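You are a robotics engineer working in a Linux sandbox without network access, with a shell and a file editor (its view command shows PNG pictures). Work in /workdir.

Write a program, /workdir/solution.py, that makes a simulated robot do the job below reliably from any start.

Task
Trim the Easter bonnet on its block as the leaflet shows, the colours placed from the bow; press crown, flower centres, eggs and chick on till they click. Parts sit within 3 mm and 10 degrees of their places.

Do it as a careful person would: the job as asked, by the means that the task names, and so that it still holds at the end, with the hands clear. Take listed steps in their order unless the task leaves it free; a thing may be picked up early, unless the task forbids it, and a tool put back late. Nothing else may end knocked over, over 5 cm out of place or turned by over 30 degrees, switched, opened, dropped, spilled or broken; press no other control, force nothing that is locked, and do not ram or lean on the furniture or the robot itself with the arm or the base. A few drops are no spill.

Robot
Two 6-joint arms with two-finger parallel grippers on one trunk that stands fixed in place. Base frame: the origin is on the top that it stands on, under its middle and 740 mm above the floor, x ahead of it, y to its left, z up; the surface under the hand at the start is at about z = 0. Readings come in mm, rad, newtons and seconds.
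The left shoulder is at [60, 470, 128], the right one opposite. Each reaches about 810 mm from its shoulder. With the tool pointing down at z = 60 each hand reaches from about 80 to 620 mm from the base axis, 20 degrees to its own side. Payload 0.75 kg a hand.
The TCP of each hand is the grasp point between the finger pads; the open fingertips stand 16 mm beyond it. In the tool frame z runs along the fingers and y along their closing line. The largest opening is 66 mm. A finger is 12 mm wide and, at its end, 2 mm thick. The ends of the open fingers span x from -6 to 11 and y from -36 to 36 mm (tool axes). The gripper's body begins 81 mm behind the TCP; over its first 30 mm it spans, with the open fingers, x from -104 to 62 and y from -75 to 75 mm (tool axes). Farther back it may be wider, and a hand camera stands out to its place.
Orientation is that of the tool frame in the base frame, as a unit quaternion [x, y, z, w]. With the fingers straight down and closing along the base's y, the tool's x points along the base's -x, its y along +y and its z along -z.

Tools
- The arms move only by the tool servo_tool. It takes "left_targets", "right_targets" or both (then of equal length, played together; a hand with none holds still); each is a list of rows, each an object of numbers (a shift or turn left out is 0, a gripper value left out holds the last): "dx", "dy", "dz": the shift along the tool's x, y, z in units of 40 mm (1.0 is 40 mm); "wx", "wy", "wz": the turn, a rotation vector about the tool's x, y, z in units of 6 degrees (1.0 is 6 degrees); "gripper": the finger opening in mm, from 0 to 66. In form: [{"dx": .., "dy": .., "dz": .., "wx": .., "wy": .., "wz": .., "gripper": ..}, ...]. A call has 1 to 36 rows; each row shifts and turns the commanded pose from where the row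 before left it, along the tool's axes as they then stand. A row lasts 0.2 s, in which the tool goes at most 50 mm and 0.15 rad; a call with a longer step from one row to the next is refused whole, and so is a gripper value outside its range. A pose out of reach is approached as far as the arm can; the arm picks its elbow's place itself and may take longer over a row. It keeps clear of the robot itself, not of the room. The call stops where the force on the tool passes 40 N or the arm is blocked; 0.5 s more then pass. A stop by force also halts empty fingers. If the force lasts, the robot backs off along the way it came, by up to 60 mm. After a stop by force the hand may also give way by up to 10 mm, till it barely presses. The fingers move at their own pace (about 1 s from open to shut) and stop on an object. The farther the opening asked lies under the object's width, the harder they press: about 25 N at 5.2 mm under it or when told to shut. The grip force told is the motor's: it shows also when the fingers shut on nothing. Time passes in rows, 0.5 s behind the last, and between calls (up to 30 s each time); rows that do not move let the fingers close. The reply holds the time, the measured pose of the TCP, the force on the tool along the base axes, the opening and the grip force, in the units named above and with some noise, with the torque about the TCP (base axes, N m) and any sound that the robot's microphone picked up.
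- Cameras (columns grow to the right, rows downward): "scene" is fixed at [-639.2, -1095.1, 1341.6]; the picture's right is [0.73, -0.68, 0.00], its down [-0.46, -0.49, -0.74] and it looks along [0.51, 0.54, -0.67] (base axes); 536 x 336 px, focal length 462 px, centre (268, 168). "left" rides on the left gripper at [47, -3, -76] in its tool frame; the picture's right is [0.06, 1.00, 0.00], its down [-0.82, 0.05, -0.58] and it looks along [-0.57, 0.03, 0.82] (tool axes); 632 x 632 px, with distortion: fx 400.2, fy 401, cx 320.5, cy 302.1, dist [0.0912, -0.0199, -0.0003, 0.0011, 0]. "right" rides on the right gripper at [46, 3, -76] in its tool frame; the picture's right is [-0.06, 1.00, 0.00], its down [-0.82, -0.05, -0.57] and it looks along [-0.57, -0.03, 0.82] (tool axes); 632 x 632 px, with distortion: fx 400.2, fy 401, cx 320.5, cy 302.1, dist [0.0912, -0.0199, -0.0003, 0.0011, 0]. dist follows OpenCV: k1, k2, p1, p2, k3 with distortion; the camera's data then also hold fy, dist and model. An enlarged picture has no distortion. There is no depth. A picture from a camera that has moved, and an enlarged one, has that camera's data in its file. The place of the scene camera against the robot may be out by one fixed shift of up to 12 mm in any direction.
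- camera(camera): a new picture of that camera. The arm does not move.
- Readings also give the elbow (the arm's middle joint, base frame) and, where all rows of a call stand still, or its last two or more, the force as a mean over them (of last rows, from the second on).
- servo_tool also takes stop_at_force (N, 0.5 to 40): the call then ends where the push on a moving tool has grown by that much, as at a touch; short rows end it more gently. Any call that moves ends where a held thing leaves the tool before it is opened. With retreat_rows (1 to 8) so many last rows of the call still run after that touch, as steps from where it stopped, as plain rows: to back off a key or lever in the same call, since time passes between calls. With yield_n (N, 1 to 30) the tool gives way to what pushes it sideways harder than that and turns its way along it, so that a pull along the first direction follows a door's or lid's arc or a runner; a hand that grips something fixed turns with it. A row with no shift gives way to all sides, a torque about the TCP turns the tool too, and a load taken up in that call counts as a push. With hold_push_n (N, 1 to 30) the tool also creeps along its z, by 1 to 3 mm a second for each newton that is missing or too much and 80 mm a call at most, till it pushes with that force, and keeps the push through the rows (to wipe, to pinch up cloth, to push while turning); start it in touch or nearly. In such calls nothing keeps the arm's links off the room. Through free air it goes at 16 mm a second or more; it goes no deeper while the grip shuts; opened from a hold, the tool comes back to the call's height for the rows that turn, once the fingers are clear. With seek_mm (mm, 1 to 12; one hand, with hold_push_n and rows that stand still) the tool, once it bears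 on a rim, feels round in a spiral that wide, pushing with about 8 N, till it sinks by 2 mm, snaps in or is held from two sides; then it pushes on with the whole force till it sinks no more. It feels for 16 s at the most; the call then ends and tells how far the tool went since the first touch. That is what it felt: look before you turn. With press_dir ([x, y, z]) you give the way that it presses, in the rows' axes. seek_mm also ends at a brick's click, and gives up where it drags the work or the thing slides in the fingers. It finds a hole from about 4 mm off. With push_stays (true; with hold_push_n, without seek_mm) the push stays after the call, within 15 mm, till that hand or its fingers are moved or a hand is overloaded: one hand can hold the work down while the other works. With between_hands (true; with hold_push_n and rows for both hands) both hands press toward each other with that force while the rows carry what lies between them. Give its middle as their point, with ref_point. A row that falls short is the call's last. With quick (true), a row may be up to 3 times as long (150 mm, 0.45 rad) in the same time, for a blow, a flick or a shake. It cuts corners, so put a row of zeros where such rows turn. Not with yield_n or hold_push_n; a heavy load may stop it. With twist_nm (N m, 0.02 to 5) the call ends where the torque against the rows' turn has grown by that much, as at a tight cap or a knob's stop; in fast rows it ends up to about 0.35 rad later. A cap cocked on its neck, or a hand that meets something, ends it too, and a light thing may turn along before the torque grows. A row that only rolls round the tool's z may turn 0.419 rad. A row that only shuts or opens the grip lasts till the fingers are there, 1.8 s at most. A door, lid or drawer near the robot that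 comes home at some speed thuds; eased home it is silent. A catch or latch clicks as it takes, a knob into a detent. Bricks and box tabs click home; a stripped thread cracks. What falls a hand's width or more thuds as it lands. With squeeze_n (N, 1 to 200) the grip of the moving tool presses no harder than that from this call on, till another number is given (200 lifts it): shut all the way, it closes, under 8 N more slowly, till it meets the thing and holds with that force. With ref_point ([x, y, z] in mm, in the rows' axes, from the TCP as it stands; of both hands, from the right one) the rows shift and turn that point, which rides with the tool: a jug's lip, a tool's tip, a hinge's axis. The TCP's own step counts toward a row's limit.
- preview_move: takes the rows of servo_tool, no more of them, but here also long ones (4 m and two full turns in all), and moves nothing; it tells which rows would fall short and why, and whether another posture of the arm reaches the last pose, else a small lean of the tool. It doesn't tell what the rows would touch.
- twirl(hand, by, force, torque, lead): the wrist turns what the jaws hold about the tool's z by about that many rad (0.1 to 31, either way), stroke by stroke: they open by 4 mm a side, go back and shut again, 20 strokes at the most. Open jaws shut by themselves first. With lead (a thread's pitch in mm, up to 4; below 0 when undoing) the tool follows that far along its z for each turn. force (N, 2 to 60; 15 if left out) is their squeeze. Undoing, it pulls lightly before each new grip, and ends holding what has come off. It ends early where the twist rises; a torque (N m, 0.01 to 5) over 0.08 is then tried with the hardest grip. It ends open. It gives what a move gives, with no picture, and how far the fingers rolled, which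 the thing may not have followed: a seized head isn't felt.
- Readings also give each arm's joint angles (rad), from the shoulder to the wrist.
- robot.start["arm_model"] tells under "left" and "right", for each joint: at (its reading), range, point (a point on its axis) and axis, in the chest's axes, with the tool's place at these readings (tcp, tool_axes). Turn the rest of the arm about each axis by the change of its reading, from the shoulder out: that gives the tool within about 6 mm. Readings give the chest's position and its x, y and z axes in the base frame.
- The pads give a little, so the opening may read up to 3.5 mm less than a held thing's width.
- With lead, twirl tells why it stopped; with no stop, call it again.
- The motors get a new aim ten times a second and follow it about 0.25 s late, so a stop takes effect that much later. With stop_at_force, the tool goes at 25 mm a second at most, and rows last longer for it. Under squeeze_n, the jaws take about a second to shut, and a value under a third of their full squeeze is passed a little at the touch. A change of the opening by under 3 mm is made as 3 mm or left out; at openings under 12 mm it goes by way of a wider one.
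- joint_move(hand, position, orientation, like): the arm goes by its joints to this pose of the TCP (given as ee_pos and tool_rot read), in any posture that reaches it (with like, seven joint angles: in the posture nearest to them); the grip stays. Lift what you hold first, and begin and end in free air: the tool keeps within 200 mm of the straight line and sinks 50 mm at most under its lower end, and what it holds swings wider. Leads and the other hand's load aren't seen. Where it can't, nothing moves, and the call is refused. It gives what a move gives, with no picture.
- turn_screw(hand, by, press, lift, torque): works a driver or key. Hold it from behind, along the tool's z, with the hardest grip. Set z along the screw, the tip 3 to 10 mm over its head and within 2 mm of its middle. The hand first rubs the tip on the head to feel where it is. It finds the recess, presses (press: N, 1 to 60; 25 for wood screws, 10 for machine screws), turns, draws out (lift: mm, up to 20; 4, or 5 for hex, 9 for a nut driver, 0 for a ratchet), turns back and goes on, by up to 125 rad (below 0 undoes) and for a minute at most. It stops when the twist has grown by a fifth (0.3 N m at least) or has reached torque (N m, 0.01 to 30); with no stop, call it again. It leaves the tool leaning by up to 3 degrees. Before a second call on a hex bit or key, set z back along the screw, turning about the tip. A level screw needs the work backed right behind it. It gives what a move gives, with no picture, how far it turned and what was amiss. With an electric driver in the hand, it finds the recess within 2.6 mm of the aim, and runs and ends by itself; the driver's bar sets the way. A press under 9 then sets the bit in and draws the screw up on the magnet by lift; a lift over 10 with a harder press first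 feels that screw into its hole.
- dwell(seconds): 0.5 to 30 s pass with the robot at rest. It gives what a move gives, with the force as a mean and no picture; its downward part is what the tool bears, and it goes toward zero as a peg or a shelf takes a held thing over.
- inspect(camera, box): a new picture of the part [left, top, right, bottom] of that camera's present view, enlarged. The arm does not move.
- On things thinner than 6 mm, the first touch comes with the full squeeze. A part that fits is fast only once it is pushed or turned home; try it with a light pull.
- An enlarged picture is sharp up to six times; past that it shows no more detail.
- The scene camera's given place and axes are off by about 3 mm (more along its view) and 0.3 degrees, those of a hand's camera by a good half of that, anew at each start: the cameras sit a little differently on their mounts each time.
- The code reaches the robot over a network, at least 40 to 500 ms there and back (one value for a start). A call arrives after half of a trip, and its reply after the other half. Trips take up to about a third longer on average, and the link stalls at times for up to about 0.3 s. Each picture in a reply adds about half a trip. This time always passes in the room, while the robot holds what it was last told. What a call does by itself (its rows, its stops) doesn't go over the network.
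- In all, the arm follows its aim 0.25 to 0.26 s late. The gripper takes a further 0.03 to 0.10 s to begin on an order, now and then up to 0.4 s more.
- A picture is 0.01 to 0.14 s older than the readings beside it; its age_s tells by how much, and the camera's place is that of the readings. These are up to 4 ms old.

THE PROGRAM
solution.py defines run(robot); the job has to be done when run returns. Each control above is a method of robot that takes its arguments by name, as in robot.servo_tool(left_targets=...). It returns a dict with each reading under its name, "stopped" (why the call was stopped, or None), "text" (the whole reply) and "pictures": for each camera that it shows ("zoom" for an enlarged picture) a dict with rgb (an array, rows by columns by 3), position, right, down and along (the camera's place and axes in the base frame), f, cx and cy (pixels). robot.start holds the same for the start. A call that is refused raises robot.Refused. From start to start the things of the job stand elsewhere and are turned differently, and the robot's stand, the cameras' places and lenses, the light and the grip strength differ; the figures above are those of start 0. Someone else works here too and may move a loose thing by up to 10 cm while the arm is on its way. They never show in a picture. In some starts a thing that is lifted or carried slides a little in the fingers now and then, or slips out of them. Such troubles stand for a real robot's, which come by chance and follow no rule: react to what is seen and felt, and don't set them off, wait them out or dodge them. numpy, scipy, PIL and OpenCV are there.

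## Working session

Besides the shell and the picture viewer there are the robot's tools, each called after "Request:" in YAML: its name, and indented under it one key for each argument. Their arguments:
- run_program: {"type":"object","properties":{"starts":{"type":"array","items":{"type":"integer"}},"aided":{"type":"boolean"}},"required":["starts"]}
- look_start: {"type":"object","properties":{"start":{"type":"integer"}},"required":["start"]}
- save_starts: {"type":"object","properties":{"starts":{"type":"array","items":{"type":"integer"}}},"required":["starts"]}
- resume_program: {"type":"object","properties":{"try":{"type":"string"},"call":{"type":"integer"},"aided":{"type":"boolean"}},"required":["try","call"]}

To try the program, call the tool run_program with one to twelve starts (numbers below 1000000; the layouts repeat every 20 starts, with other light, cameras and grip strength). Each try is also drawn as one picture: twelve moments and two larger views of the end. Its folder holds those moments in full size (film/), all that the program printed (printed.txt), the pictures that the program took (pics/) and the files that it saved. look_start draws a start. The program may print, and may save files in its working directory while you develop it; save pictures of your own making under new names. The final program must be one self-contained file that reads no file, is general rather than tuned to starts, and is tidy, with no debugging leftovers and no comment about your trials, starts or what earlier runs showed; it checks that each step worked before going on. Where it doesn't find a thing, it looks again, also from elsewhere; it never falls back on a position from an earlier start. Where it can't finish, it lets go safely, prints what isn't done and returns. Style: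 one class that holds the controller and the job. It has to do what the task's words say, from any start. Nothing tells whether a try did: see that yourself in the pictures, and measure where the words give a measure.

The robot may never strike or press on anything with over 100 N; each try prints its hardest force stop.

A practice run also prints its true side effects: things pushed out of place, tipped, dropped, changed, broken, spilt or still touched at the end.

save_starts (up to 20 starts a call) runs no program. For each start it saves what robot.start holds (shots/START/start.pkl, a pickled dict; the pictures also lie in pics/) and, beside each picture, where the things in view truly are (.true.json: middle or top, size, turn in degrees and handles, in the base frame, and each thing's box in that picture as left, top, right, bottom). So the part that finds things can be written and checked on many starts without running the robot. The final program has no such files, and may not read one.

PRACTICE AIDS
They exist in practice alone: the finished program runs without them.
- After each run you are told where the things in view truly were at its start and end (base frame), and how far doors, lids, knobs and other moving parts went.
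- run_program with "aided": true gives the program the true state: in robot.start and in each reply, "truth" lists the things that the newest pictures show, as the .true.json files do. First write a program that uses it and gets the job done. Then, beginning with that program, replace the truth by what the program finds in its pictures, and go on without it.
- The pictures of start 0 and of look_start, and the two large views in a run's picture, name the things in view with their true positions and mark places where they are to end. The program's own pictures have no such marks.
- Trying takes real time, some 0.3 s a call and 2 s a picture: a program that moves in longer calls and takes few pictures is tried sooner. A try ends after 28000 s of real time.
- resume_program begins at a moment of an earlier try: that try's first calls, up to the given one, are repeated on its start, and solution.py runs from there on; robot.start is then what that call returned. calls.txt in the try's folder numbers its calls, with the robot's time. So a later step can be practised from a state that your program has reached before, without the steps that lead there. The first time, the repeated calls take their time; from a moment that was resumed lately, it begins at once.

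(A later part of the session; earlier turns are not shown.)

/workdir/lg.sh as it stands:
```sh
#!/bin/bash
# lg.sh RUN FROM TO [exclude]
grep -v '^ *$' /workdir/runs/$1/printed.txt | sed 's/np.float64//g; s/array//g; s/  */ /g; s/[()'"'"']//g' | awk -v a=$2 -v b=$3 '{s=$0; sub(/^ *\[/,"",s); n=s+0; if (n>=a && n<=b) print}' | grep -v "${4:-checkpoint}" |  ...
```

Request:
run_program:
  starts: [0,1,2,3,5,6,9,10,13,14,16,17]
  aided: true

```text
start 0: the program ran to its end; ended at 2029 s after 984 calls; force stops 0; side effects: none; picture: runs/058_start0/film.png
truly, at the start (base frame, mm): wooden hat block middle [253.0, -26.0, 34.0], turned -89.0 degrees; bonnet brim middle [215.0, 233.0, 13.0], turned -125.0 degrees; lilac hatband middle [407.0, 190.0, 7.0], turned 14.0 degrees; yarn nest middle [429.0, 322.0, 7.0], turned -105.0 degrees; felt leaf ring middle [224.0, -180.0, 6.0], turned 130.0 degrees; large pink flower middle [371.0, -324.0, 9.0], turned 22.0 degrees; small purple flower middle [451.0, -403.0, 9.0], turned 106.0 degrees; felt leaf ring middle [225.0, -437.0, 6.0], turned -174.0 degrees; large lilac flower middle [290.0, -322.0, 9.0], turned -64.0 degrees; small white flower middle [-4.0, -188.0, 9.0], turned 127.0 degrees; felt leaf ring middle [204.0, -331.0, 6.0], turned -59.0 degrees; large purple flower middle [373.0, -243.0, 9.0], turned 76.0 degrees; small pink flower middle [1.0, -298.0, 9.0], turned 127.0 degrees; bonnet crown middle [428.0, 85.0, 26.0], turned -80.0 degrees; felt chick middle [378.0, 415.0, 12.0], turned -18.0 degrees; blue felt egg middle [219.0, -118.0, 12.0], turned 70.0 degrees
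truly, at the end (base frame, mm): wooden hat block middle [253.0, -27.0, 34.0], turned -89.0 degrees; bonnet brim middle [254.0, -27.0, 53.0], turned -121.0 degrees; lilac hatband middle [254.0, -27.0, 50.0], turned 9.0 degrees; yarn nest middle [429.0, 322.0, 7.0], turned -105.0 degrees; felt leaf ring middle [210.0, -77.0, 49.0], turned 119.0 degrees; large pink flower middle [371.0, -324.0, 9.0], turned 22.0 degrees; small purple flower middle [451.0, -403.0, 9.0], turned 106.0 degrees; felt leaf ring middle [214.0, -438.0, 6.0], turned -171.0 degrees; large lilac flower middle [290.0, -322.0, 9.0], turned -64.0 degrees; small white flower middle [-4.0, -188.0, 9.0], turned 127.0 degrees; felt leaf ring middle [318.0, -40.0, 49.0], turned 179.0 degrees; large purple flower middle [373.0, -243.0, 9.0], turned 76.0 degrees; small pink flower middle [1.0, -298.0, 9.0], turned 127.0 degrees; bonnet crown middle [254.0, -27.0, 69.0], turned -83.0 degrees; felt chick middle [378.0, 415.0, 12.0], turned -18.0 degrees; blue felt egg middle [294.0, -231.0, 12.0], turned 151.0 degrees
                                                                                                                                                                                                                                                                                                                                                                                                                                                                                                                                                                                                                                                                                                                                                                                                                                                                                                                                                                                                                                                                                                                                                                                                                                                                                                                                                       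                                                                                                                                                                                                                                                                                                                                                                                                                                                                                                                                                                                                                                                                                                                                                                                                                                                                                                                                                                                                                                                                                                                                                                         END  undone 15 mishaps 1 984 calls 2029 s sim 1650 s real 153 s cpu

start 1: the program ran to its end; ended at 2689 s after 1261 calls; force stops 0; side effects: none; picture: runs/058_start1/film.png
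truly, at the start (base frame, mm): wooden hat block middle [333.0, 22.0, 34.0], turned -109.0 degrees; bonnet brim middle [273.0, 273.0, 13.0], turned 158.0 degrees; lilac hatband middle [484.0, 201.0, 7.0], turned 101.0 degrees; yarn nest middle [496.0, 314.0, 7.0], turned 171.0 degrees; felt leaf ring middle [232.0, -133.0, 6.0], turned -94.0 degrees; large pink flower middle [404.0, -320.0, 9.0], turned -6.0 degrees; small purple flower middle [444.0, -392.0, 9.0], turned 35.0 degrees; felt leaf ring middle [215.0, -341.0, 6.0], turned -99.0 degrees; large lilac flower middle [292.0, -342.0, 9.0], turned 165.0 degrees; small white flower middle [154.0, -62.0, 9.0], turned -121.0 degrees; felt leaf ring middle [141.0, -223.0, 6.0], turned 149.0 degrees; large purple flower middle [307.0, -158.0, 9.0], turned -5.0 degrees; small pink flower middle [283.0, -244.0, 9.0], turned -179.0 degrees; bonnet crown middle [480.0, 63.0, 26.0], turned -98.0 degrees; felt chick middle [480.0, 393.0, 12.0], turned 7.0 degrees; flower centre middle [419.0, 244.0, 8.0], turned -168.0 degrees
truly, at the end (base frame, mm): bonnet brim middle [334.0, 21.0, 53.0], turned 126.0 degrees; lilac hatband middle [334.0, 22.0, 50.0], turned 179.0 degrees; yarn nest middle [496.0, 314.0, 7.0], turned 171.0 degrees; felt leaf ring middle [305.0, 81.0, 49.0], turned 104.0 degrees; large pink flower middle [459.0, 159.0, 9.0], turned 112.0 degrees; small purple flower middle [444.0, -392.0, 9.0], turned 35.0 degrees; felt leaf ring middle [297.0, -33.0, 49.0], turned -112.0 degrees; large lilac flower middle [292.0, -342.0, 9.0], turned 165.0 degrees; small white flower middle [154.0, -62.0, 9.0], turned -121.0 degrees; felt leaf ring middle [400.0, 17.0, 49.0], turned 66.0 degrees; large purple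 flower middle [307.0, -158.0, 9.0], turned -5.0 degrees; small pink flower middle [283.0, -244.0, 9.0], turned -179.0 degrees; bonnet crown middle [334.0, 21.0, 69.0], turned -135.0 degrees; felt chick middle [480.0, 393.0, 12.0], turned 7.0 degrees; flower centre middle [419.0, 244.0, 8.0], turned -168.0 degrees; blue felt egg middle [357.0, -219.0, 12.0], turned 133.0 degrees
                                                                                                                                                                                                                                                                                                                                                                                                                                                                                                                                                                                                                                                                                                                                                                                                                                                                                                                                                                                                                                                                                                                                                                                                                                                                                                                                                                                                                                                                                                                                                                                                                                                                                                                                                                                                                                                                                                                                                                                                                                                                                                  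                                                                                                                                                                                                                                                                                                                                                                                                                             END  undone 14 mishaps 4 1261 calls 2689 s sim 2609 s real 153 s cpu

start 2: the program ran to its end; ended at 3139 s after 1424 calls; force stops 0; side effects: none; picture: runs/058_start2/film.png
truly, at the start (base frame, mm): wooden hat block middle [339.0, 68.0, 34.0], turned -103.0 degrees; bonnet brim middle [220.0, 348.0, 13.0], turned -92.0 degrees; lilac hatband middle [449.0, 230.0, 7.0], turned -31.0 degrees; yarn nest middle [391.0, 452.0, 7.0], turned -59.0 degrees; felt leaf ring middle [194.0, -85.0, 6.0], turned -80.0 degrees; large pink flower middle [424.0, -306.0, 9.0], turned 20.0 degrees; small purple flower middle [193.0, -156.0, 9.0], turned 179.0 degrees; felt leaf ring middle [101.0, -153.0, 6.0], turned 127.0 degrees; large lilac flower middle [335.0, -261.0, 9.0], turned -73.0 degrees; small white flower middle [155.0, -344.0, 9.0], turned -75.0 degrees; felt leaf ring middle [248.0, -300.0, 6.0], turned -57.0 degrees; large purple flower middle [173.0, 29.0, 9.0], turned -15.0 degrees; small pink flower middle [346.0, -130.0, 9.0], turned -29.0 degrees; bonnet crown middle [492.0, 399.0, 26.0], turned 147.0 degrees; felt chick middle [431.0, 306.0, 12.0], turned -84.0 degrees; flower centre middle [296.0, -178.0, 8.0], turned 33.0 degrees
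truly, at the end (base frame, mm): bonnet brim middle [339.0, 68.0, 53.0], turned -86.0 degrees; lilac hatband middle [339.0, 68.0, 50.0], turned -57.0 degrees; yarn nest middle [339.0, 68.0, 86.0], turned -51.0 degrees; felt leaf ring middle [331.0, 2.0, 49.0], turned -86.0 degrees; large pink flower middle [332.0, 1.0, 55.0], turned 3.0 degrees; small purple flower middle [333.0, 2.0, 58.0], turned 152.0 degrees; felt leaf ring middle [400.0, 95.0, 49.0], turned 153.0 degrees; large lilac flower middle [399.0, 95.0, 55.0], turned -56.0 degrees; small white flower middle [399.0, 95.0, 58.0], turned -89.0 degrees; felt leaf ring middle [285.0, 106.0, 49.0], turned 154.0 degrees; large purple flower middle [286.0, 106.0, 55.0], turned 0.0 degrees; small pink flower middle [285.0, 106.0, 58.0], turned -30.0 degrees; bonnet crown middle [339.0, 68.0, 69.0], turned 151.0 degrees; felt chick middle [339.0, 68.0, 103.0], turned -83.0 degrees; flower centre middle [399.0, 94.0, 65.0], turned -38.0 degrees; blue felt egg middle [279.0, 41.0, 60.0], turned -63.0 degrees
                                                                                                                                                                                                                                                                                                                                                                                                                                                                                                                                                                                                                                                                                                                                                                                                                                                                                                                                                                                                                                                                                                                                                                                                                                                                                                                                                                         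                                                                                                                                                                                                                                                                                                                                                                                                                                                                                                                                                                                                                                                                                                                                                                                                                                                                                                                                                                                                                                                                                                                                                       END  undone 0 mishaps 0 1424 calls 3139 s sim 2959 s real 217 s cpu

start 3: the program ran to its end; ended at 3441 s after 1631 calls; force stops 0; side effects: none; picture: runs/058_start3/film.png
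truly, at the start (base frame, mm): wooden hat block middle [326.0, 140.0, 34.0], turned -95.0 degrees; bonnet brim middle [302.0, 361.0, 13.0], turned -106.0 degrees; lilac hatband middle [476.0, 275.0, 7.0], turned -80.0 degrees; yarn nest middle [483.0, 442.0, 7.0], turned 112.0 degrees; felt leaf ring middle [251.0, -21.0, 6.0], turned -84.0 degrees; large pink flower middle [377.0, -107.0, 9.0], turned -100.0 degrees; small purple flower middle [88.0, -86.0, 9.0], turned -65.0 degrees; felt leaf ring middle [105.0, 16.0, 6.0], turned -175.0 degrees; large lilac flower middle [352.0, -190.0, 9.0], turned 0.0 degrees; small white flower middle [417.0, -10.0, 9.0], turned 131.0 degrees; felt leaf ring middle [244.0, -231.0, 6.0], turned -159.0 degrees; large purple flower middle [335.0, -27.0, 9.0], turned -42.0 degrees; small pink flower middle [155.0, -67.0, 9.0], turned -74.0 degrees; bonnet crown middle [462.0, 188.0, 26.0], turned -80.0 degrees; felt chick middle [421.0, 554.0, 12.0], turned 96.0 degrees; flower centre middle [487.0, 349.0, 8.0], turned 132.0 degrees
truly, at the end (base frame, mm): wooden hat block middle [327.0, 138.0, 34.0], turned -95.0 degrees; bonnet brim middle [327.0, 139.0, 53.0], turned -103.0 degrees; lilac hatband middle [326.0, 139.0, 50.0], turned -80.0 degrees; yarn nest middle [327.0, 139.0, 86.0], turned 107.0 degrees; felt leaf ring middle [301.0, 78.0, 49.0], turned -102.0 degrees; large pink flower middle [301.0, 78.0, 55.0], turned -132.0 degrees; small purple flower middle [301.0, 78.0, 58.0], turned -40.0 degrees; felt leaf ring middle [392.0, 147.0, 49.0], turned -165.0 degrees; large lilac flower middle [392.0, 147.0, 55.0], turned 45.0 degrees; small white flower middle [392.0, 147.0, 58.0], turned -164.0 degrees; felt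 leaf ring middle [287.0, 191.0, 49.0], turned 75.0 degrees; large purple flower middle [287.0, 191.0, 55.0], turned 103.0 degrees; small pink flower middle [288.0, 191.0, 58.0], turned -51.0 degrees; bonnet crown middle [327.0, 139.0, 69.0], turned -73.0 degrees; felt chick middle [327.0, 139.0, 103.0], turned -98.0 degrees; blue felt egg middle [261.0, 130.0, 60.0], turned -73.0 degrees
                                                                                                                                                                                                                                                                                                                                                                                                                                                                                                                                                                                                                                                                                                                                                                                                                                                                                                                                                                                                                                                                                                                                                                                                                                                                                                                                                                                                                                                                                                                                                                                                                                                                                                                                                                                                                                                                                                                                                                                                                                                                                        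                                                                                                                                                                                                                                                                                                                                                                                                                                        END  undone 0 mishaps 2 1631 calls 3441 s sim 3212 s real 282 s cpu

start 5: the program ran to its end; ended at 2170 s after 1050 calls; force stops 0; side effects: none; picture: runs/058_start5/film.png
truly, at the start (base frame, mm): wooden hat block middle [326.0, 137.0, 34.0], turned -91.0 degrees; bonnet brim middle [318.0, 331.0, 13.0], turned -89.0 degrees; lilac hatband middle [499.0, 308.0, 7.0], turned -87.0 degrees; yarn nest middle [477.0, 383.0, 7.0], turned -7.0 degrees; felt leaf ring middle [247.0, -21.0, 6.0], turned -92.0 degrees; large pink flower middle [190.0, -278.0, 9.0], turned 78.0 degrees; small purple flower middle [327.0, -263.0, 9.0], turned 88.0 degrees; felt leaf ring middle [115.0, -38.0, 6.0], turned -55.0 degrees; large lilac flower middle [111.0, 87.0, 9.0], turned -179.0 degrees; small white flower middle [340.0, -163.0, 9.0], turned 163.0 degrees; felt leaf ring middle [253.0, -178.0, 6.0], turned -56.0 degrees; large purple flower middle [356.0, 3.0, 9.0], turned 4.0 degrees; small pink flower middle [357.0, -65.0, 9.0], turned 16.0 degrees; bonnet crown middle [474.0, 211.0, 26.0], turned -78.0 degrees; felt chick middle [339.0, 482.0, 12.0], turned 99.0 degrees; flower centre middle [419.0, -187.0, 8.0], turned -96.0 degrees
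truly, at the end (base frame, mm): wooden hat block middle [326.0, 135.0, 34.0], turned -91.0 degrees; bonnet brim middle [327.0, 134.0, 53.0], turned -94.0 degrees; lilac hatband middle [327.0, 134.0, 50.0], turned -119.0 degrees; yarn nest middle [327.0, 134.0, 86.0], turned -8.0 degrees; felt leaf ring middle [311.0, 70.0, 49.0], turned -93.0 degrees; large pink flower middle [311.0, 70.0, 55.0], turned -66.0 degrees; small purple flower middle [311.0, 71.0, 58.0], turned -155.0 degrees; felt leaf ring middle [391.0, 152.0, 49.0], turned -35.0 degrees; large lilac flower middle [391.0, 152.0, 55.0], turned 174.0 degrees; small white flower middle [391.0, 152.0, 58.0], turned 143.0 degrees; felt leaf ring middle [280.0, 181.0, 49.0], turned -154.0 degrees; large purple flower middle [280.0, 180.0, 55.0], turned 56.0 degrees; small pink flower middle [280.0, 180.0, 58.0], turned -95.0 degrees; bonnet crown middle [327.0, 134.0, 69.0], turned -81.0 degrees; felt chick middle [327.0, 134.0, 103.0], turned -93.0 degrees; flower centre middle [310.0, 70.0, 65.0], turned -71.0 degrees
                                                                                                                                                                                                                                                                                                                                                                                                                                                                                                                                                                                                                                                                                                                                                                                                                                                                                                                                                                                                                                                                                                                                                                                                                                                                                                                                                     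                                                                                                                                                                                                                                                                                                                                                                                                                                                                                                                                                                                                                                                                                                                                                                                                                                                                                                                                                                                                                                                                                                                                                                           END  undone 0 mishaps 0 1050 calls 2170 s sim 2191 s real 166 s cpu

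start 6: the program ran to its end; ended at 1114 s after 545 calls; force stops 0; side effects: hat large is still touched; picture: runs/058_start6/film.png
truly, at the start (base frame, mm): wooden hat block middle [349.0, 139.0, 34.0], turned -91.0 degrees; bonnet brim middle [287.0, 353.0, 13.0], turned -82.0 degrees; lilac hatband middle [465.0, 303.0, 7.0], turned -100.0 degrees; yarn nest middle [463.0, 429.0, 7.0], turned -148.0 degrees; felt leaf ring middle [107.0, -204.0, 6.0], turned 101.0 degrees; large pink flower middle [275.0, -89.0, 9.0], turned -86.0 degrees; small purple flower middle [352.0, -124.0, 9.0], turned -12.0 degrees; felt leaf ring middle [184.0, -49.0, 6.0], turned 91.0 degrees; large lilac flower middle [197.0, -145.0, 9.0], turned -41.0 degrees; small white flower middle [425.0, 17.0, 9.0], turned -60.0 degrees; felt leaf ring middle [214.0, 72.0, 6.0], turned -89.0 degrees; large purple flower middle [340.0, -8.0, 9.0], turned -47.0 degrees; small pink flower middle [423.0, -81.0, 9.0], turned 56.0 degrees; bonnet crown middle [487.0, 210.0, 26.0], turned -91.0 degrees; felt chick middle [358.0, 551.0, 12.0], turned -15.0 degrees; flower centre middle [482.0, -3.0, 18.0], turned 111.0 degrees
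truly, at the end (base frame, mm): wooden hat block middle [349.0, 139.0, 34.0], turned -91.0 degrees; bonnet brim middle [348.0, 140.0, 53.0], turned -75.0 degrees; lilac hatband middle [348.0, 139.0, 50.0], turned -101.0 degrees; yarn nest middle [463.0, 429.0, 7.0], turned -148.0 degrees; felt leaf ring middle [288.0, 167.0, 49.0], turned 45.0 degrees; large pink flower middle [354.0, 74.0, 55.0], turned -105.0 degrees; small purple flower middle [354.0, 74.0, 58.0], turned -75.0 degrees; felt leaf ring middle [402.0, 178.0, 49.0], turned 105.0 degrees; large lilac flower middle [402.0, 178.0, 55.0], turned -104.0 degrees; small white flower middle [402.0, 178.0, 58.0], turned -135.0 degrees; felt leaf ring middle [354.0, 74.0, 49.0], turned -74.0 degrees; large purple flower middle [356.0, 420.0, 281.0], turned 175.0 degrees; small pink flower middle [351.0, 420.0, 283.0], turned -101.0 degrees; bonnet crown middle [348.0, 140.0, 69.0], turned -93.0 degrees; felt chick middle [358.0, 551.0, 12.0], turned -15.0 degrees; flower centre middle [482.0, -3.0, 18.0], turned 111.0 degrees
                                                                                                                                                                                                                                                                                                                                                                                                                                                                                                                                                                                                                                                                                                                                                                                                                                                                                                                                                                                                                                                                                                                                                                                                                                                                                                                                                 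                                                                                                                                                                                                                                                                                                                                                                                                                                                                                                                                                                                                                                                                                                                                                                                                                                                                                                                                                                                                                                                                                                                                                                               END  undone 9 mishaps 23 545 calls 1114 s sim 1325 s real 140 s cpu

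start 9: the program ran to its end; ended at 3159 s after 1292 calls; force stops 0; side effects: none; picture: runs/058_start9/film.png
truly, at the start (base frame, mm): wooden hat block middle [319.0, 23.0, 34.0], turned -96.0 degrees; bonnet brim middle [151.0, 236.0, 13.0], turned 172.0 degrees; lilac hatband middle [321.0, 207.0, 7.0], turned 48.0 degrees; yarn nest middle [426.0, 386.0, 7.0], turned 77.0 degrees; felt leaf ring middle [144.0, 66.0, 6.0], turned -104.0 degrees; large pink flower middle [44.0, -112.0, 9.0], turned -96.0 degrees; small purple flower middle [206.0, -276.0, 9.0], turned 21.0 degrees; felt leaf ring middle [102.0, -30.0, 6.0], turned 88.0 degrees; large lilac flower middle [390.0, -233.0, 9.0], turned -32.0 degrees; small white flower middle [278.0, -256.0, 9.0], turned -132.0 degrees; felt leaf ring middle [234.0, -361.0, 6.0], turned 33.0 degrees; large purple flower middle [358.0, -125.0, 9.0], turned 80.0 degrees; small pink flower middle [336.0, -362.0, 9.0], turned -37.0 degrees; bonnet crown middle [487.0, 83.0, 26.0], turned -83.0 degrees; felt chick middle [376.0, 470.0, 12.0], turned 122.0 degrees; flower centre middle [499.0, 292.0, 8.0], turned -49.0 degrees
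truly, at the end (base frame, mm): wooden hat block middle [321.0, 26.0, 34.0], turned -97.0 degrees; bonnet brim middle [321.0, 25.0, 53.0], turned -88.0 degrees; lilac hatband middle [321.0, 25.0, 50.0], turned 53.0 degrees; yarn nest middle [321.0, 24.0, 86.0], turned -16.0 degrees; felt leaf ring middle [382.0, 49.0, 49.0], turned -87.0 degrees; large pink flower middle [312.0, -40.0, 55.0], turned -178.0 degrees; small purple flower middle [311.0, -40.0, 58.0], turned 30.0 degrees; felt leaf ring middle [269.0, 66.0, 49.0], turned -89.0 degrees; large lilac flower middle [382.0, 50.0, 55.0], turned 62.0 degrees; small white flower middle [382.0, 49.0, 58.0], turned 152.0 degrees; felt leaf ring middle [312.0, -41.0, 49.0], turned 31.0 degrees; large purple flower middle [269.0, 65.0, 55.0], turned 62.0 degrees; small pink flower middle [269.0, 65.0, 58.0], turned -88.0 degrees; bonnet crown middle [321.0, 25.0, 69.0], turned -93.0 degrees; felt chick middle [321.0, 25.0, 103.0], turned -91.0 degrees; flower centre middle [382.0, 50.0, 65.0], turned 49.0 degrees
                                                                                                                                                                                                                                                                                                                                                                                                                                                                                                                                                                                                                                                                                                                                                                                                                                                                                                                                                                                                                                                                                                                                                                                                                                                                                                                                                                    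                                                                                                                                                                                                                                                                                                                                                                                                                                                                                                                                                                                                                                                                                                                                                                                                                                                                                                                                                                                                                                                                                                                                                            END  undone 0 mishaps 0 1292 calls 3158 s sim 3135 s real 225 s cpu

start 10: the program ran to its end; ended at 2537 s after 1124 calls; force stops 2, the hardest at 42 N; side effects: none; picture: runs/058_start10/film.png
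truly, at the start (base frame, mm): wooden hat block middle [302.0, 232.0, 34.0], turned -85.0 degrees; bonnet brim middle [242.0, 445.0, 13.0], turned -88.0 degrees; lilac hatband middle [439.0, 558.0, 7.0], turned 172.0 degrees; yarn nest middle [347.0, 622.0, 7.0], turned -145.0 degrees; felt leaf ring middle [251.0, 82.0, 6.0], turned -81.0 degrees; large pink flower middle [568.0, -129.0, 9.0], turned 168.0 degrees; small purple flower middle [249.0, -193.0, 9.0], turned -143.0 degrees; felt leaf ring middle [412.0, 16.0, 6.0], turned 43.0 degrees; large lilac flower middle [142.0, 51.0, 9.0], turned -5.0 degrees; small white flower middle [425.0, 193.0, 9.0], turned -23.0 degrees; felt leaf ring middle [319.0, -79.0, 6.0], turned -92.0 degrees; large purple flower middle [412.0, -81.0, 9.0], turned -77.0 degrees; small pink flower middle [400.0, -168.0, 9.0], turned 36.0 degrees; bonnet crown middle [488.0, 287.0, 26.0], turned 119.0 degrees; flower centre middle [499.0, 198.0, 23.0], turned -91.0 degrees; blue felt egg middle [221.0, -14.0, 12.0], turned -124.0 degrees
truly, at the end (base frame, mm): wooden hat block middle [303.0, 232.0, 34.0], turned -85.0 degrees; bonnet brim middle [303.0, 233.0, 53.0], turned -80.0 degrees; lilac hatband middle [303.0, 234.0, 50.0], turned 164.0 degrees; yarn nest middle [347.0, 622.0, 7.0], turned -145.0 degrees; felt leaf ring middle [303.0, 168.0, 49.0], turned -83.0 degrees; large pink flower middle [303.0, 168.0, 55.0], turned -173.0 degrees; small purple flower middle [249.0, -193.0, 9.0], turned -143.0 degrees; felt leaf ring middle [361.0, 266.0, 49.0], turned -20.0 degrees; large lilac flower middle [361.0, 265.0, 55.0], turned 9.0 degrees; small white flower middle [424.0, 193.0, 9.0], turned -25.0 degrees; felt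 leaf ring middle [247.0, 267.0, 49.0], turned -4.0 degrees; large purple flower middle [468.0, 385.0, 9.0], turned -42.0 degrees; small pink flower middle [400.0, -168.0, 9.0], turned 36.0 degrees; bonnet crown middle [303.0, 233.0, 69.0], turned 112.0 degrees; felt chick middle [441.0, 643.0, 12.0], turned -159.0 degrees; flower centre middle [469.0, 308.0, 13.0], turned -89.0 degrees
                                                                                                                                                                                                                                                                                                                                                                                                                                                                                                                                                                                                                                                                                                                                                                                                                                                                                                                                                                                                                                                                                                                                                                                                                                                                                                                                                                                                                                                                                                                                                                                                                                                                                                                                                                                                                                                                                                                                                                                                                                                                                          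                                                                                                                                                                                                                                                                                                                                                                                                                                    END  undone 12 mishaps 11 1124 calls 2537 s sim 2248 s real 167 s cpu

start 13: the program ran to its end; ended at 2834 s after 1107 calls; force stops 0; side effects: hat small is still touched; picture: runs/058_start13/film.png
truly, at the start (base frame, mm): wooden hat block middle [301.0, 47.0, 34.0], turned -85.0 degrees; bonnet brim middle [241.0, 282.0, 13.0], turned -115.0 degrees; lilac hatband middle [488.0, 205.0, 7.0], turned -81.0 degrees; yarn nest middle [419.0, 309.0, 7.0], turned -63.0 degrees; felt leaf ring middle [343.0, -140.0, 6.0], turned -82.0 degrees; large pink flower middle [118.0, -146.0, 9.0], turned 91.0 degrees; small purple flower middle [424.0, -250.0, 9.0], turned -141.0 degrees; felt leaf ring middle [245.0, -209.0, 6.0], turned -68.0 degrees; large lilac flower middle [349.0, -281.0, 9.0], turned -67.0 degrees; small white flower middle [130.0, -44.0, 9.0], turned -16.0 degrees; felt leaf ring middle [141.0, -304.0, 6.0], turned -47.0 degrees; large purple flower middle [132.0, 42.0, 9.0], turned 38.0 degrees; small pink flower middle [423.0, -179.0, 9.0], turned -34.0 degrees; bonnet crown middle [430.0, 111.0, 26.0], turned -91.0 degrees; felt chick middle [447.0, 389.0, 12.0], turned 75.0 degrees; flower centre middle [504.0, 52.0, 8.0], turned 119.0 degrees
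truly, at the end (base frame, mm): wooden hat block middle [301.0, 47.0, 34.0], turned -85.0 degrees; bonnet brim middle [304.0, -398.0, 42.0], turned -165.0 degrees; lilac hatband middle [304.0, -398.0, 38.0], turned -151.0 degrees; yarn nest middle [419.0, 309.0, 7.0], turned -63.0 degrees; felt leaf ring middle [238.0, -404.0, 36.0], turned -100.0 degrees; large pink flower middle [238.0, -404.0, 41.0], turned 69.0 degrees; small purple flower middle [354.0, -438.0, 276.0], turned -47.0 degrees; felt leaf ring middle [342.0, -452.0, 43.0], turned 9.0 degrees; large lilac flower middle [342.0, -452.0, 48.0], turned -133.0 degrees; small white flower middle [341.0, -451.0, 51.0], turned 24.0 degrees; felt leaf ring middle [331.0, -338.0, 35.0], turned -115.0 degrees; large purple flower middle [331.0, -337.0, 40.0], turned -95.0 degrees; small pink flower middle [331.0, -337.0, 43.0], turned -73.0 degrees; bonnet crown middle [303.0, -397.0, 58.0], turned -137.0 degrees; felt chick middle [447.0, 389.0, 12.0], turned 75.0 degrees; flower centre middle [425.0, 183.0, 13.0], turned -53.0 degrees
                                                                                                                                                                                                                                                                                                                                                                                                                                                                                                                                                                                                                                                                                                                                                                                                                                                                                                                                                                                                                                                                                                                                                                                                                                                                                                                                       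                                                                                                                                                                                                                                                                                                                                                                                                                                                                                                                                                                                                                                                                                                                                                                                                                                                                                                                                                                                                                                                                                                                                                                                        END  undone 7 mishaps 22 1107 calls 2834 s sim 2886 s real 221 s cpu

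start 14: the program ran to its end; ended at 1523 s after 625 calls; force stops 16, the hardest at 58 N; side effects: none; picture: runs/058_start14/film.png
truly, at the start (base frame, mm): wooden hat block middle [345.0, 129.0, 34.0], turned -91.0 degrees; bonnet brim middle [247.0, 333.0, 13.0], turned -84.0 degrees; lilac hatband middle [434.0, 305.0, 7.0], turned -66.0 degrees; yarn nest middle [425.0, 471.0, 7.0], turned -19.0 degrees; felt leaf ring middle [167.0, 90.0, 6.0], turned 102.0 degrees; large pink flower middle [326.0, -135.0, 9.0], turned -67.0 degrees; small purple flower middle [407.0, -205.0, 9.0], turned -76.0 degrees; felt leaf ring middle [191.0, -74.0, 6.0], turned 171.0 degrees; large lilac flower middle [408.0, -135.0, 9.0], turned 17.0 degrees; small white flower middle [81.0, 68.0, 9.0], turned 41.0 degrees; felt leaf ring middle [59.0, -112.0, 6.0], turned -97.0 degrees; large purple flower middle [279.0, -2.0, 9.0], turned -19.0 degrees; small pink flower middle [171.0, -171.0, 9.0], turned -27.0 degrees; bonnet crown middle [482.0, 170.0, 26.0], turned -77.0 degrees; felt chick middle [435.0, 369.0, 12.0], turned -128.0 degrees; flower centre middle [389.0, -67.0, 8.0], turned 57.0 degrees
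truly, at the end (base frame, mm): wooden hat block middle [346.0, 129.0, 34.0], turned -91.0 degrees; bonnet brim middle [346.0, 128.0, 53.0], turned -88.0 degrees; lilac hatband middle [346.0, 129.0, 50.0], turned -61.0 degrees; yarn nest middle [425.0, 471.0, 7.0], turned -19.0 degrees; felt leaf ring middle [336.0, 63.0, 49.0], turned 57.0 degrees; large pink flower middle [358.0, -9.0, 9.0], turned 17.0 degrees; small purple flower middle [407.0, -205.0, 9.0], turned -76.0 degrees; felt leaf ring middle [406.0, 153.0, 49.0], turned -148.0 degrees; large lilac flower middle [408.0, -135.0, 9.0], turned 17.0 degrees; small white flower middle [81.0, 68.0, 9.0], turned 41.0 degrees; felt leaf ring middle [293.0, 169.0, 49.0], turned -28.0 degrees; large purple flower middle [279.0, -2.0, 9.0], turned -19.0 degrees; small pink flower middle [171.0, -171.0, 9.0], turned -27.0 degrees; bonnet crown middle [346.0, 128.0, 69.0], turned -77.0 degrees; felt chick middle [435.0, 369.0, 12.0], turned -128.0 degrees; flower centre middle [389.0, -67.0, 8.0], turned 57.0 degrees
                                                                                                                                                                                                                                                                                                                                                                                                                                                                                                                                                                                                                                                                                                                                                                                                                                                                                                                                                                                                                                                                                                                                                                                                                                                                                                                                                                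                                                                                                                                                                                                                                                                                                                                                                                                                                                                                                                                                                                                                                                                                                                                                                                                                                                                                                                                                                                                                                                                                                                                                               END  undone 14 mishaps 22 625 calls 1523 s sim 1484 s real 181 s cpu

start 16: the program ran to its end; ended at 2894 s after 1218 calls; force stops 0; side effects: none; picture: runs/058_start16/film.png
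truly, at the start (base frame, mm): wooden hat block middle [329.0, 236.0, 34.0], turned -96.0 degrees; bonnet brim middle [281.0, 443.0, 13.0], turned -94.0 degrees; lilac hatband middle [466.0, 391.0, 7.0], turned -90.0 degrees; yarn nest middle [434.0, 547.0, 7.0], turned 65.0 degrees; felt leaf ring middle [131.0, -18.0, 6.0], turned 110.0 degrees; large pink flower middle [316.0, 10.0, 9.0], turned -76.0 degrees; small purple flower middle [410.0, -34.0, 9.0], turned -51.0 degrees; felt leaf ring middle [77.0, 162.0, 6.0], turned 125.0 degrees; large lilac flower middle [340.0, -67.0, 9.0], turned -75.0 degrees; small white flower middle [379.0, 113.0, 9.0], turned -172.0 degrees; felt leaf ring middle [165.0, -130.0, 6.0], turned 64.0 degrees; large purple flower middle [295.0, 102.0, 9.0], turned -74.0 degrees; small pink flower middle [192.0, 119.0, 9.0], turned -65.0 degrees; bonnet crown middle [470.0, 294.0, 26.0], turned -91.0 degrees; felt chick middle [303.0, 603.0, 12.0], turned -110.0 degrees; flower centre middle [509.0, 509.0, 8.0], turned 77.0 degrees
truly, at the end (base frame, mm): bonnet brim middle [332.0, 235.0, 53.0], turned -95.0 degrees; lilac hatband middle [332.0, 235.0, 50.0], turned -99.0 degrees; yarn nest middle [332.0, 236.0, 86.0], turned 69.0 degrees; felt leaf ring middle [396.0, 251.0, 49.0], turned 84.0 degrees; large pink flower middle [314.0, 171.0, 55.0], turned -66.0 degrees; small purple flower middle [315.0, 171.0, 58.0], turned -35.0 degrees; felt leaf ring middle [314.0, 171.0, 49.0], turned 145.0 degrees; large lilac flower middle [396.0, 252.0, 55.0], turned -7.0 degrees; small white flower middle [395.0, 252.0, 58.0], turned 145.0 degrees; felt leaf ring middle [286.0, 282.0, 49.0], turned 83.0 degrees; large purple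 flower middle [285.0, 282.0, 55.0], turned -7.0 degrees; small pink flower middle [286.0, 282.0, 58.0], turned -101.0 degrees; bonnet crown middle [332.0, 235.0, 69.0], turned -96.0 degrees; felt chick middle [332.0, 235.0, 103.0], turned -91.0 degrees; blue felt egg middle [268.0, 218.0, 60.0], turned 51.0 degrees; flower centre middle [395.0, 252.0, 65.0], turned 86.0 degrees
                                                                                                                                                                                                                                                                                                                                                                                                                                                                                                                                                                                                                                                                                                                                                                                                                                                                                                                                                                                                                                                                                                                                                                                                                                                                                                                                                                                                                                                                                                                                                                                                                                                                                                                                                                                                                                                                                                                                                                                                                                                                                                  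                                                                                                                                                                                                                                                                                                                                                                                                                              END  undone 0 mishaps 0 1218 calls 2894 s sim 2792 s real 271 s cpu

start 17: the program ran to its end; ended at 3634 s after 1470 calls; force stops 1, the hardest at 42 N; side effects: none; picture: runs/058_start17/film.png
truly, at the start (base frame, mm): wooden hat block middle [321.0, 341.0, 34.0], turned -84.0 degrees; bonnet brim middle [323.0, 538.0, 13.0], turned -90.0 degrees; lilac hatband middle [484.0, 558.0, 7.0], turned 95.0 degrees; yarn nest middle [385.0, 753.0, 7.0], turned -152.0 degrees; felt leaf ring middle [155.0, 247.0, 6.0], turned -74.0 degrees; small purple flower middle [463.0, -53.0, 9.0], turned -157.0 degrees; felt leaf ring middle [225.0, 155.0, 6.0], turned -85.0 degrees; large lilac flower middle [384.0, -20.0, 9.0], turned -9.0 degrees; small white flower middle [423.0, 184.0, 9.0], turned -81.0 degrees; felt leaf ring middle [166.0, 15.0, 6.0], turned -19.0 degrees; large purple flower middle [332.0, 168.0, 9.0], turned -76.0 degrees; small pink flower middle [308.0, 48.0, 9.0], turned -154.0 degrees; bonnet crown middle [479.0, 409.0, 26.0], turned -79.0 degrees; felt chick middle [482.0, 677.0, 12.0], turned 24.0 degrees; blue felt egg middle [167.0, 14.0, 15.0], turned 170.0 degrees; flower centre middle [538.0, -28.0, 8.0], turned 100.0 degrees
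truly, at the end (base frame, mm): wooden hat block middle [322.0, 340.0, 34.0], turned -84.0 degrees; bonnet brim middle [323.0, 340.0, 53.0], turned -89.0 degrees; lilac hatband middle [322.0, 340.0, 50.0], turned 30.0 degrees; yarn nest middle [324.0, 340.0, 86.0], turned -152.0 degrees; felt leaf ring middle [384.0, 363.0, 49.0], turned -89.0 degrees; large pink flower middle [312.0, 275.0, 55.0], turned -122.0 degrees; small purple flower middle [312.0, 275.0, 58.0], turned -90.0 degrees; felt leaf ring middle [312.0, 275.0, 49.0], turned -90.0 degrees; large lilac flower middle [385.0, 363.0, 55.0], turned -58.0 degrees; small white flower middle [385.0, 364.0, 58.0], turned -88.0 degrees; felt leaf ring middle [272.0, 382.0, 49.0], turned -90.0 degrees; large purple flower middle [272.0, 382.0, 55.0], turned -62.0 degrees; small pink flower middle [272.0, 382.0, 58.0], turned -152.0 degrees; bonnet crown middle [323.0, 340.0, 69.0], turned -76.0 degrees; felt chick middle [323.0, 340.0, 103.0], turned -89.0 degrees; blue felt egg middle [261.0, 316.0, 60.0], turned -24.0 degrees
                                                                                                                                                                                                                                                                                                                                                                                                                                                                                                                                                                                                                                                                                                                                                                                                                                                                                                                                                                                                                                                                                                                                                                                                                                                                                                                                                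                                                                                                                                                                                                                                                                                                                                                                                                                                                                                                                                                                                                                                                                                                                                                                                                                                                                                                                                                                                                                                                                                                                                                                                END  undone 0 mishaps 8 1465 calls 3633 s sim 3211 s real 404 s cpu
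```

```bash
cd /workdir; sort -k2 -n tmp/mem.txt | tail -1; for s in 0 1; do echo == $s; ./lg.sh 058_start$s 0 2000 | grep -E "DONE|MISHAP|move|nudge|not down|TEXT" | awk 'NR>7' | head -24 | cut -c1-160; done
```

```text
00:18:22 2276 1708 232544 205588
== 0
[199 430s l] DONE band, lilac, None
[199 430s l] move leaf, green, 80 leaf, green 2.23 right True 0.37 0.15 [ 234.29 -177.68 5.51] 0.38
[232 488s r] DONE leaf, green, 80
[232 488s r] move leaf, green, 200 leaf, green 2.31 right True 0.58 0.27 [ 214.34 -328.79 5.78] 0.63
 [245] TEXT [stopped in row 6 right hand: the held thing left the tool; the commanded pose is now the measured one] []
[245 511s r] MISHAP stopped in row 6 right hand: the held thing left the tool; the commanded pose is now the measured one leaf, green [ 219.89 -325.37
[255 531s r] move leaf, green, 200 leaf, green 2.35 right True 0.01 0.27 [ 211.34 -326.63 5.17] 1.01
[303 623s r] DONE leaf, green, 200
[303 623s r] move leaf, green, 320 leaf, green 3.46 right True 0.39 0.17 [ 236. -434.4 6.15] 0.61
[312 641s r] not down 4.84
[318 657s r] move leaf, green, 320 leaf, green 3.54 right True 12.0 0.17 [ 236.62 -434.31 4.99] 1.58
[336 696s r] move leaf, green, 320 leaf, green 7.58 right True 12.01 0.17 [ 236.8 -434.65 4.89] 1.7
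[353 736s r] move leaf, green, 320 leaf, green 8.57 right True 12.0 0.17 [ 236.43 -434.84 5.06] 1.45
[372 777s r] move leaf, green, 320 leaf, green 7.06 right True 0.26 0.17 [ 252.62 -431.82 4.47] 1.89
[372 777s r] nudge -8.92 [ 252.62 -431.82 4.47] right [-32.04 18.5 0. ] 25.0
[387 827s r] move leaf, green, 320 leaf, green 6.84 right True 3.91 0.17 [ 252.68 -432.8 5.42] 5.6
[405 867s r] move leaf, green, 320 leaf, green 9.8 right True 1.39 0.17 [ 225.09 -436.4 4.85] 1.71
 [408] TEXT ["right hand out of reach, approached as far as the arm can: row 3 row 3: the arm would meet the robots body; short by 5.0 mm and 0.0 rad"
 [410] TEXT ["right hand out of reach, approached as far as the arm can: row 1 row 1: the arm would meet the robots body; short by 18.0 mm and 0.0 rad
 [415] TEXT ["right hand out of reach, approached as far as the arm can: row 1 row 1: the arm would meet the robots body; short by 17.0 mm and 0.0 rad
[419 888s r] not down 49.79
 [420] TEXT [right hand out of reach, approached as far as the arm can: row 1 row 1: joint 5 at its end 1 is at the shoulder; short by 9.0 mm and 0.0 
[425 902s r] move leaf, green, 320 leaf, green 14.71 right True 0.46 0.17 [ 225.43 -436.44 4.67] 2.02
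 [428] TEXT ["right hand out of reach, approached as far as the arm can: row 2 row 2: the arm would meet the robots body; short by 7.0 mm and 0.0 rad"
== 1
[234 578s l] MISHAP the lime egg is nowhere to be seen None [413.94 176.81 259.17] @ locate:1510 < fetch:1936 < advance:1979 < attempt:2008
[234 578s l] move leaf, green, 80 leaf, green 3.81 right True 12.0 0.12 [ 233.21 -133.31 5.8 ] 0.35
[270 640s r] DONE leaf, green, 80
[270 640s r] move leaf, green, 200 leaf, green 1.96 right True 0.28 0.06 [ 142.77 -224.38 5.93] 0.42
 [285] TEXT [stopped in row 16 right hand: the held thing left the tool; the commanded pose is now the measured one] []
[285 668s r] MISHAP stopped in row 16 right hand: the held thing left the tool; the commanded pose is now the measured one leaf, green [325.8 -80.29 1
[295 694s r] move leaf, green, 200 leaf, green 1.76 right True 0.12 0.06 [255.6 -96.87 6.8 ] 0.12
[302 712s r] move leaf, green, 200 leaf, green 2.17 right True 0.32 0.06 [ 217.73 -341.21 5.46] 0.32
[334 763s r] DONE leaf, green, 200
[345 790s r] move leaf, green, 320 leaf, green 6.12 left True 23.0 0.11 [ 206.5 -154.18 6.47] 0.19
[377 857s l] move leaf, green, 320 leaf, green 2.14 left True 0.0 0.11 [457.09 163.7 6. ] 0.0
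[415 924s l] DONE leaf, green, 320
[415 924s l] move large, pink, 80 large, pink 3.51 right True 12.05 0.11 [ 406.67 -319.32 9.53] 1.14
[482 1049s r] move large, pink, 80 large, pink 2.14 left True 0.0 0.06 [155.7 31.35 8.5 ] 0.0
[566 1231s l] move large, pink, 80 large, pink 4.31 left True 24.62 0.2 [282.85 67.94 64.38] 30.56
 [699] TEXT [stopped in row 32 left hand: the held thing left the tool; the commanded pose is now the measured one] []
[699 1528s l] MISHAP stopped in row 32 left hand: the held thing left the tool; the commanded pose is now the measured one large, pink [409.1 134.42 1
[710 1553s l] move large, pink, 80 large, pink 41.52 left False 51.01 80.0 [429.41 122.62 6.68] 178.64
[745 1634s l] move large, pink, 80 large, pink 2.34 left True 0.15 0.15 [311.15 195.77 9.03] 0.81
 [834] TEXT [stopped in row 25 left hand: the held thing left the tool; the commanded pose is now the measured one] []
[834 1807s l] MISHAP stopped in row 25 left hand: the held thing left the tool; the commanded pose is now the measured one large, pink [282.42 56.47 1
[845 1832s l] move large, pink, 80 large, pink 59.81 right False 45.69 80.0 [283.5 37.18 60.42] 153.31
[845 1832s l] nudge 11.31 [283.5 37.18 60.42] left [-66.82 -66.82 0. ] 0.0
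[858 1876s l] move large, pink, 80 large, pink 46.57 left False 51.03 80.0 [214.56 11.77 19.55] 176.58
```

```bash
cd /workdir && W=200 ./lg.sh 058_start0 303 440 "route\|plan" | cut -c1-200
```

```text
[303 623s r] bonnet 0.96 70.0 [-0.35 0.01 0.21 -0.01 0.24 -0.21] 40.34
[303 623s r] seat leaf 0.96 0.98
[303 623s r] in_place leaf [ 0.17 0. 0.05 0.02 -0.42 -0.2 ]
[303 623s r] DONE leaf, green, 200
[303 623s r] checkpoint 
[303 623s r] in_place leaf [ -5.67 -472.99 -43.66 -0.61 -0.39 7.32]
[303 623s r] move leaf, green, 320 leaf, green 3.46 right True 0.39 0.17 [ 236. -434.4 6.15] 0.61
[306 633s r] refit leaf 0.93 0.99 [ 1.49 -1.27 0.46 0.36 0.35 -0.06] 0.99 0
[308 637s r] settled 0 [-0.15 0.2 -0.87]
[309 637s r] refit leaf 0.89 1.0 [ 0.27 -0.19 -0.04 0.13 0.07 0. ] 0.99 0
[312 641s r] not down 4.84
[318 657s r] inspect leaf, green 0.71 0.99 0.71 [ 236.62 -434.31 4.99] 2 -1.55
[318 657s r] in_place leaf [ -5.09 -473.03 -44.83 -1.75 0.05 7.25]
[318 657s r] move leaf, green, 320 leaf, green 3.54 right True 12.0 0.17 [ 236.62 -434.31 4.99] 1.58
[320 661s r] refit leaf 0.88 1.0 [ 0.43 0.34 0.93 0.86 -0.06 -0.07] 1.0 1
[324 670s r] settled 2 [ 0.04 0.6 -0.25]
[325 670s r] refit leaf 0.8 1.0 [0.37 0.47 0.27 0.36 0.05 0.06] 0.99 0
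[328 673s r] refit leaf 0.8 0.99 [ 0.19 -0.08 -0.1 0.02 0.01 0.01] 0.99 0
[329 679s r] gripped leaf 0.28 0.0 0.1 [-0.71 -1.26 7.98]
[336 696s r] inspect leaf, green 0.78 1.0 0.77 [ 236.8 -434.65 4.89] 2 -1.68
[336 696s r] in_place leaf [ -4.84 -473.37 -44.92 -1.74 -0.59 7.13]
[336 696s r] move leaf, green, 320 leaf, green 7.58 right True 12.01 0.17 [ 236.8 -434.65 4.89] 1.7
[338 701s r] refit leaf 0.95 0.99 [ 0.71 -0.71 1.95 1.19 0.51 0.07] 0.99 0
[342 710s r] settled 2 [ 0.54 0.57 -0.44]
[343 710s r] refit leaf 0.96 0.99 [ 0.36 0.07 0.02 0.4 0.15 -0. ] 1.0 0
[346 713s r] refit leaf 0.96 0.99 [ 0.5 -0.01 -0.18 0.06 0.02 0.03] 1.0 0
[347 719s r] gripped leaf -0.03 0.0 0.6 [-1.93 -1.14 7.25]
[353 736s r] inspect leaf, green 0.73 0.99 0.72 [ 236.43 -434.84 5.06] 1 -1.43
[353 736s r] in_place leaf [ -5.25 -473.54 -44.75 -1.58 -0.24 7.18]
[353 736s r] move leaf, green, 320 leaf, green 8.57 right True 12.0 0.17 [ 236.43 -434.84 5.06] 1.45
[355 742s r] refit leaf 0.89 1.0 [ 0.59 0.78 0.76 0.71 0.16 -0.02] 0.99 1
[359 750s r] settled 2 [ 0.78 0.13 -1.07]
[360 750s r] refit leaf 0.83 1.0 [0.26 0.33 0.34 0.23 0.11 0.05] 0.99 0
[364 754s r] refit leaf 0.81 0.99 [ 0.28 -0.06 0.12 0.13 0.01 0.02] 0.98 0
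[365 760s r] gripped leaf -0.62 0.0 0.0 [-1.2 -1.68 6.9 ]
[372 777s r] inspect leaf, green 0.7 0.99 0.69 [ 252.62 -431.82 4.47] 2 -2.17
[372 777s r] in_place leaf [ 10.96 -470.56 -45.34 -2.01 -0.37 9.96]
[372 777s r] move leaf, green, 320 leaf, green 7.06 right True 0.26 0.17 [ 252.62 -431.82 4.47] 1.89
[372 777s r] nudge -8.92 [ 252.62 -431.82 4.47] right [-32.04 18.5 0. ] 25.0
[378 801s r] settled 1 [-0.35 -0.02 -1.81]
[387 827s r] inspect leaf, green 0.71 0.98 0.67 [ 252.68 -432.8 5.42] 6 -2.45
[387 827s r] in_place leaf [ 10.49 -471. -44.37 3.54 4.19 10.26]
[387 827s r] move leaf, green, 320 leaf, green 6.84 right True 3.91 0.17 [ 252.68 -432.8 5.42] 5.6
[389 832s r] refit leaf 0.87 0.99 [ 0.67 0.17 0.05 -1.2 -1.77 0.19] 0.99 3
[393 840s r] settled 2 [ 0.11 0.4 -0.55]
[394 840s r] refit leaf 0.9 1.0 [ 0.69 -0.31 0.82 -1.68 -2.33 -0.11] 0.99 1
[397 844s r] refit leaf 0.87 1.0 [-0.85 -0.53 0.59 0.02 -1.85 -0.1 ] 0.96 2
[398 850s r] gripped leaf -0.57 0.0 0.1 [-1.9 -0.59 6.21]
[405 867s r] inspect leaf, green 0.74 0.99 0.71 [ 225.09 -436.4 4.85] 2 -1.73
[405 867s r] in_place leaf [ -16.47 -475.03 -44.97 -1.07 -1.43 9.68]
[405 867s r] move leaf, green, 320 leaf, green 9.8 right True 1.39 0.17 [ 225.09 -436.4 4.85] 1.71
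[407 872s r] refit leaf 0.94 0.99 [0.17 0.37 1.51 0.16 1.16 0.03] 1.0 1
 [408] TEXT ["right hand out of reach, approached as far as the arm can: row 3 row 3: the arm would meet the robots body; short by 5.0 mm and 0.0 rad"] []
 [410] TEXT ["right hand out of reach, approached as far as the arm can: row 1 row 1: the arm would meet the robots body; short by 18.0 mm and 0.0 rad"] []
 [415] TEXT ["right hand out of reach, approached as far as the arm can: row 1 row 1: the arm would meet the robots body; short by 17.0 mm and 0.0 rad"] []
[416 881s r] settled 6 [ 0.63 0.16 -35.42]
[417 881s r] refit leaf 0.92 1.0 [ 0.21 0.16 -0.08 0.14 0.27 -0.05] 1.0 0
[419 888s r] not down 49.79
 [420] TEXT [right hand out of reach, approached as far as the arm can: row 1 row 1: joint 5 at its end 1 is at the shoulder; short by 9.0 mm and 0.0 rad] []
[425 902s r] inspect leaf, green 0.67 0.99 0.67 [ 225.43 -436.44 4.67] 2 -2.01
[425 902s r] in_place leaf [ -16.2 -475.19 -45.14 -2.1 -0.56 9.21]
[425 902s r] move leaf, green, 320 leaf, green 14.71 right True 0.46 0.17 [ 225.43 -436.44 4.67] 2.02
[427 911s r] refit leaf 0.94 1.0 [-0.01 0.53 1.31 1.06 0.57 0.48] 1.0 1
 [428] TEXT ["right hand out of reach, approached as far as the arm can: row 2 row 2: the arm would meet the robots body; short by 7.0 mm and 0.0 rad"] []
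 [430] TEXT ["right hand out of reach, approached as far as the arm can: row 1 row 1: the arm would meet the robots body; short by 15.0 mm and 0.0 rad"] []
 [431] TEXT ["right hand out of reach, approached as far as the arm can: row 1 row 1: the arm would meet the robots body; short by 16.0 mm and 0.0 rad"] []
 [432] TEXT ["right hand out of reach, approached as far as the arm can: row 1 row 1: the arm would meet the robots body; short by 15.0 mm and 0.0 rad"] []
[436 919s r] settled 6 [ 0.34 0.33 -32.78]
[437 919s r] refit leaf 0.93 1.0 [0.27 0.27 0.31 0.25 0.17 0.03] 1.0 1
[439 926s r] not down 46.9
 [440] TEXT [right hand out of reach, approached as far as the arm can: row 2 row 2: joint 5 at its end 1 is at the shoulder; short by 36.0 mm and 0.0 rad] []
```

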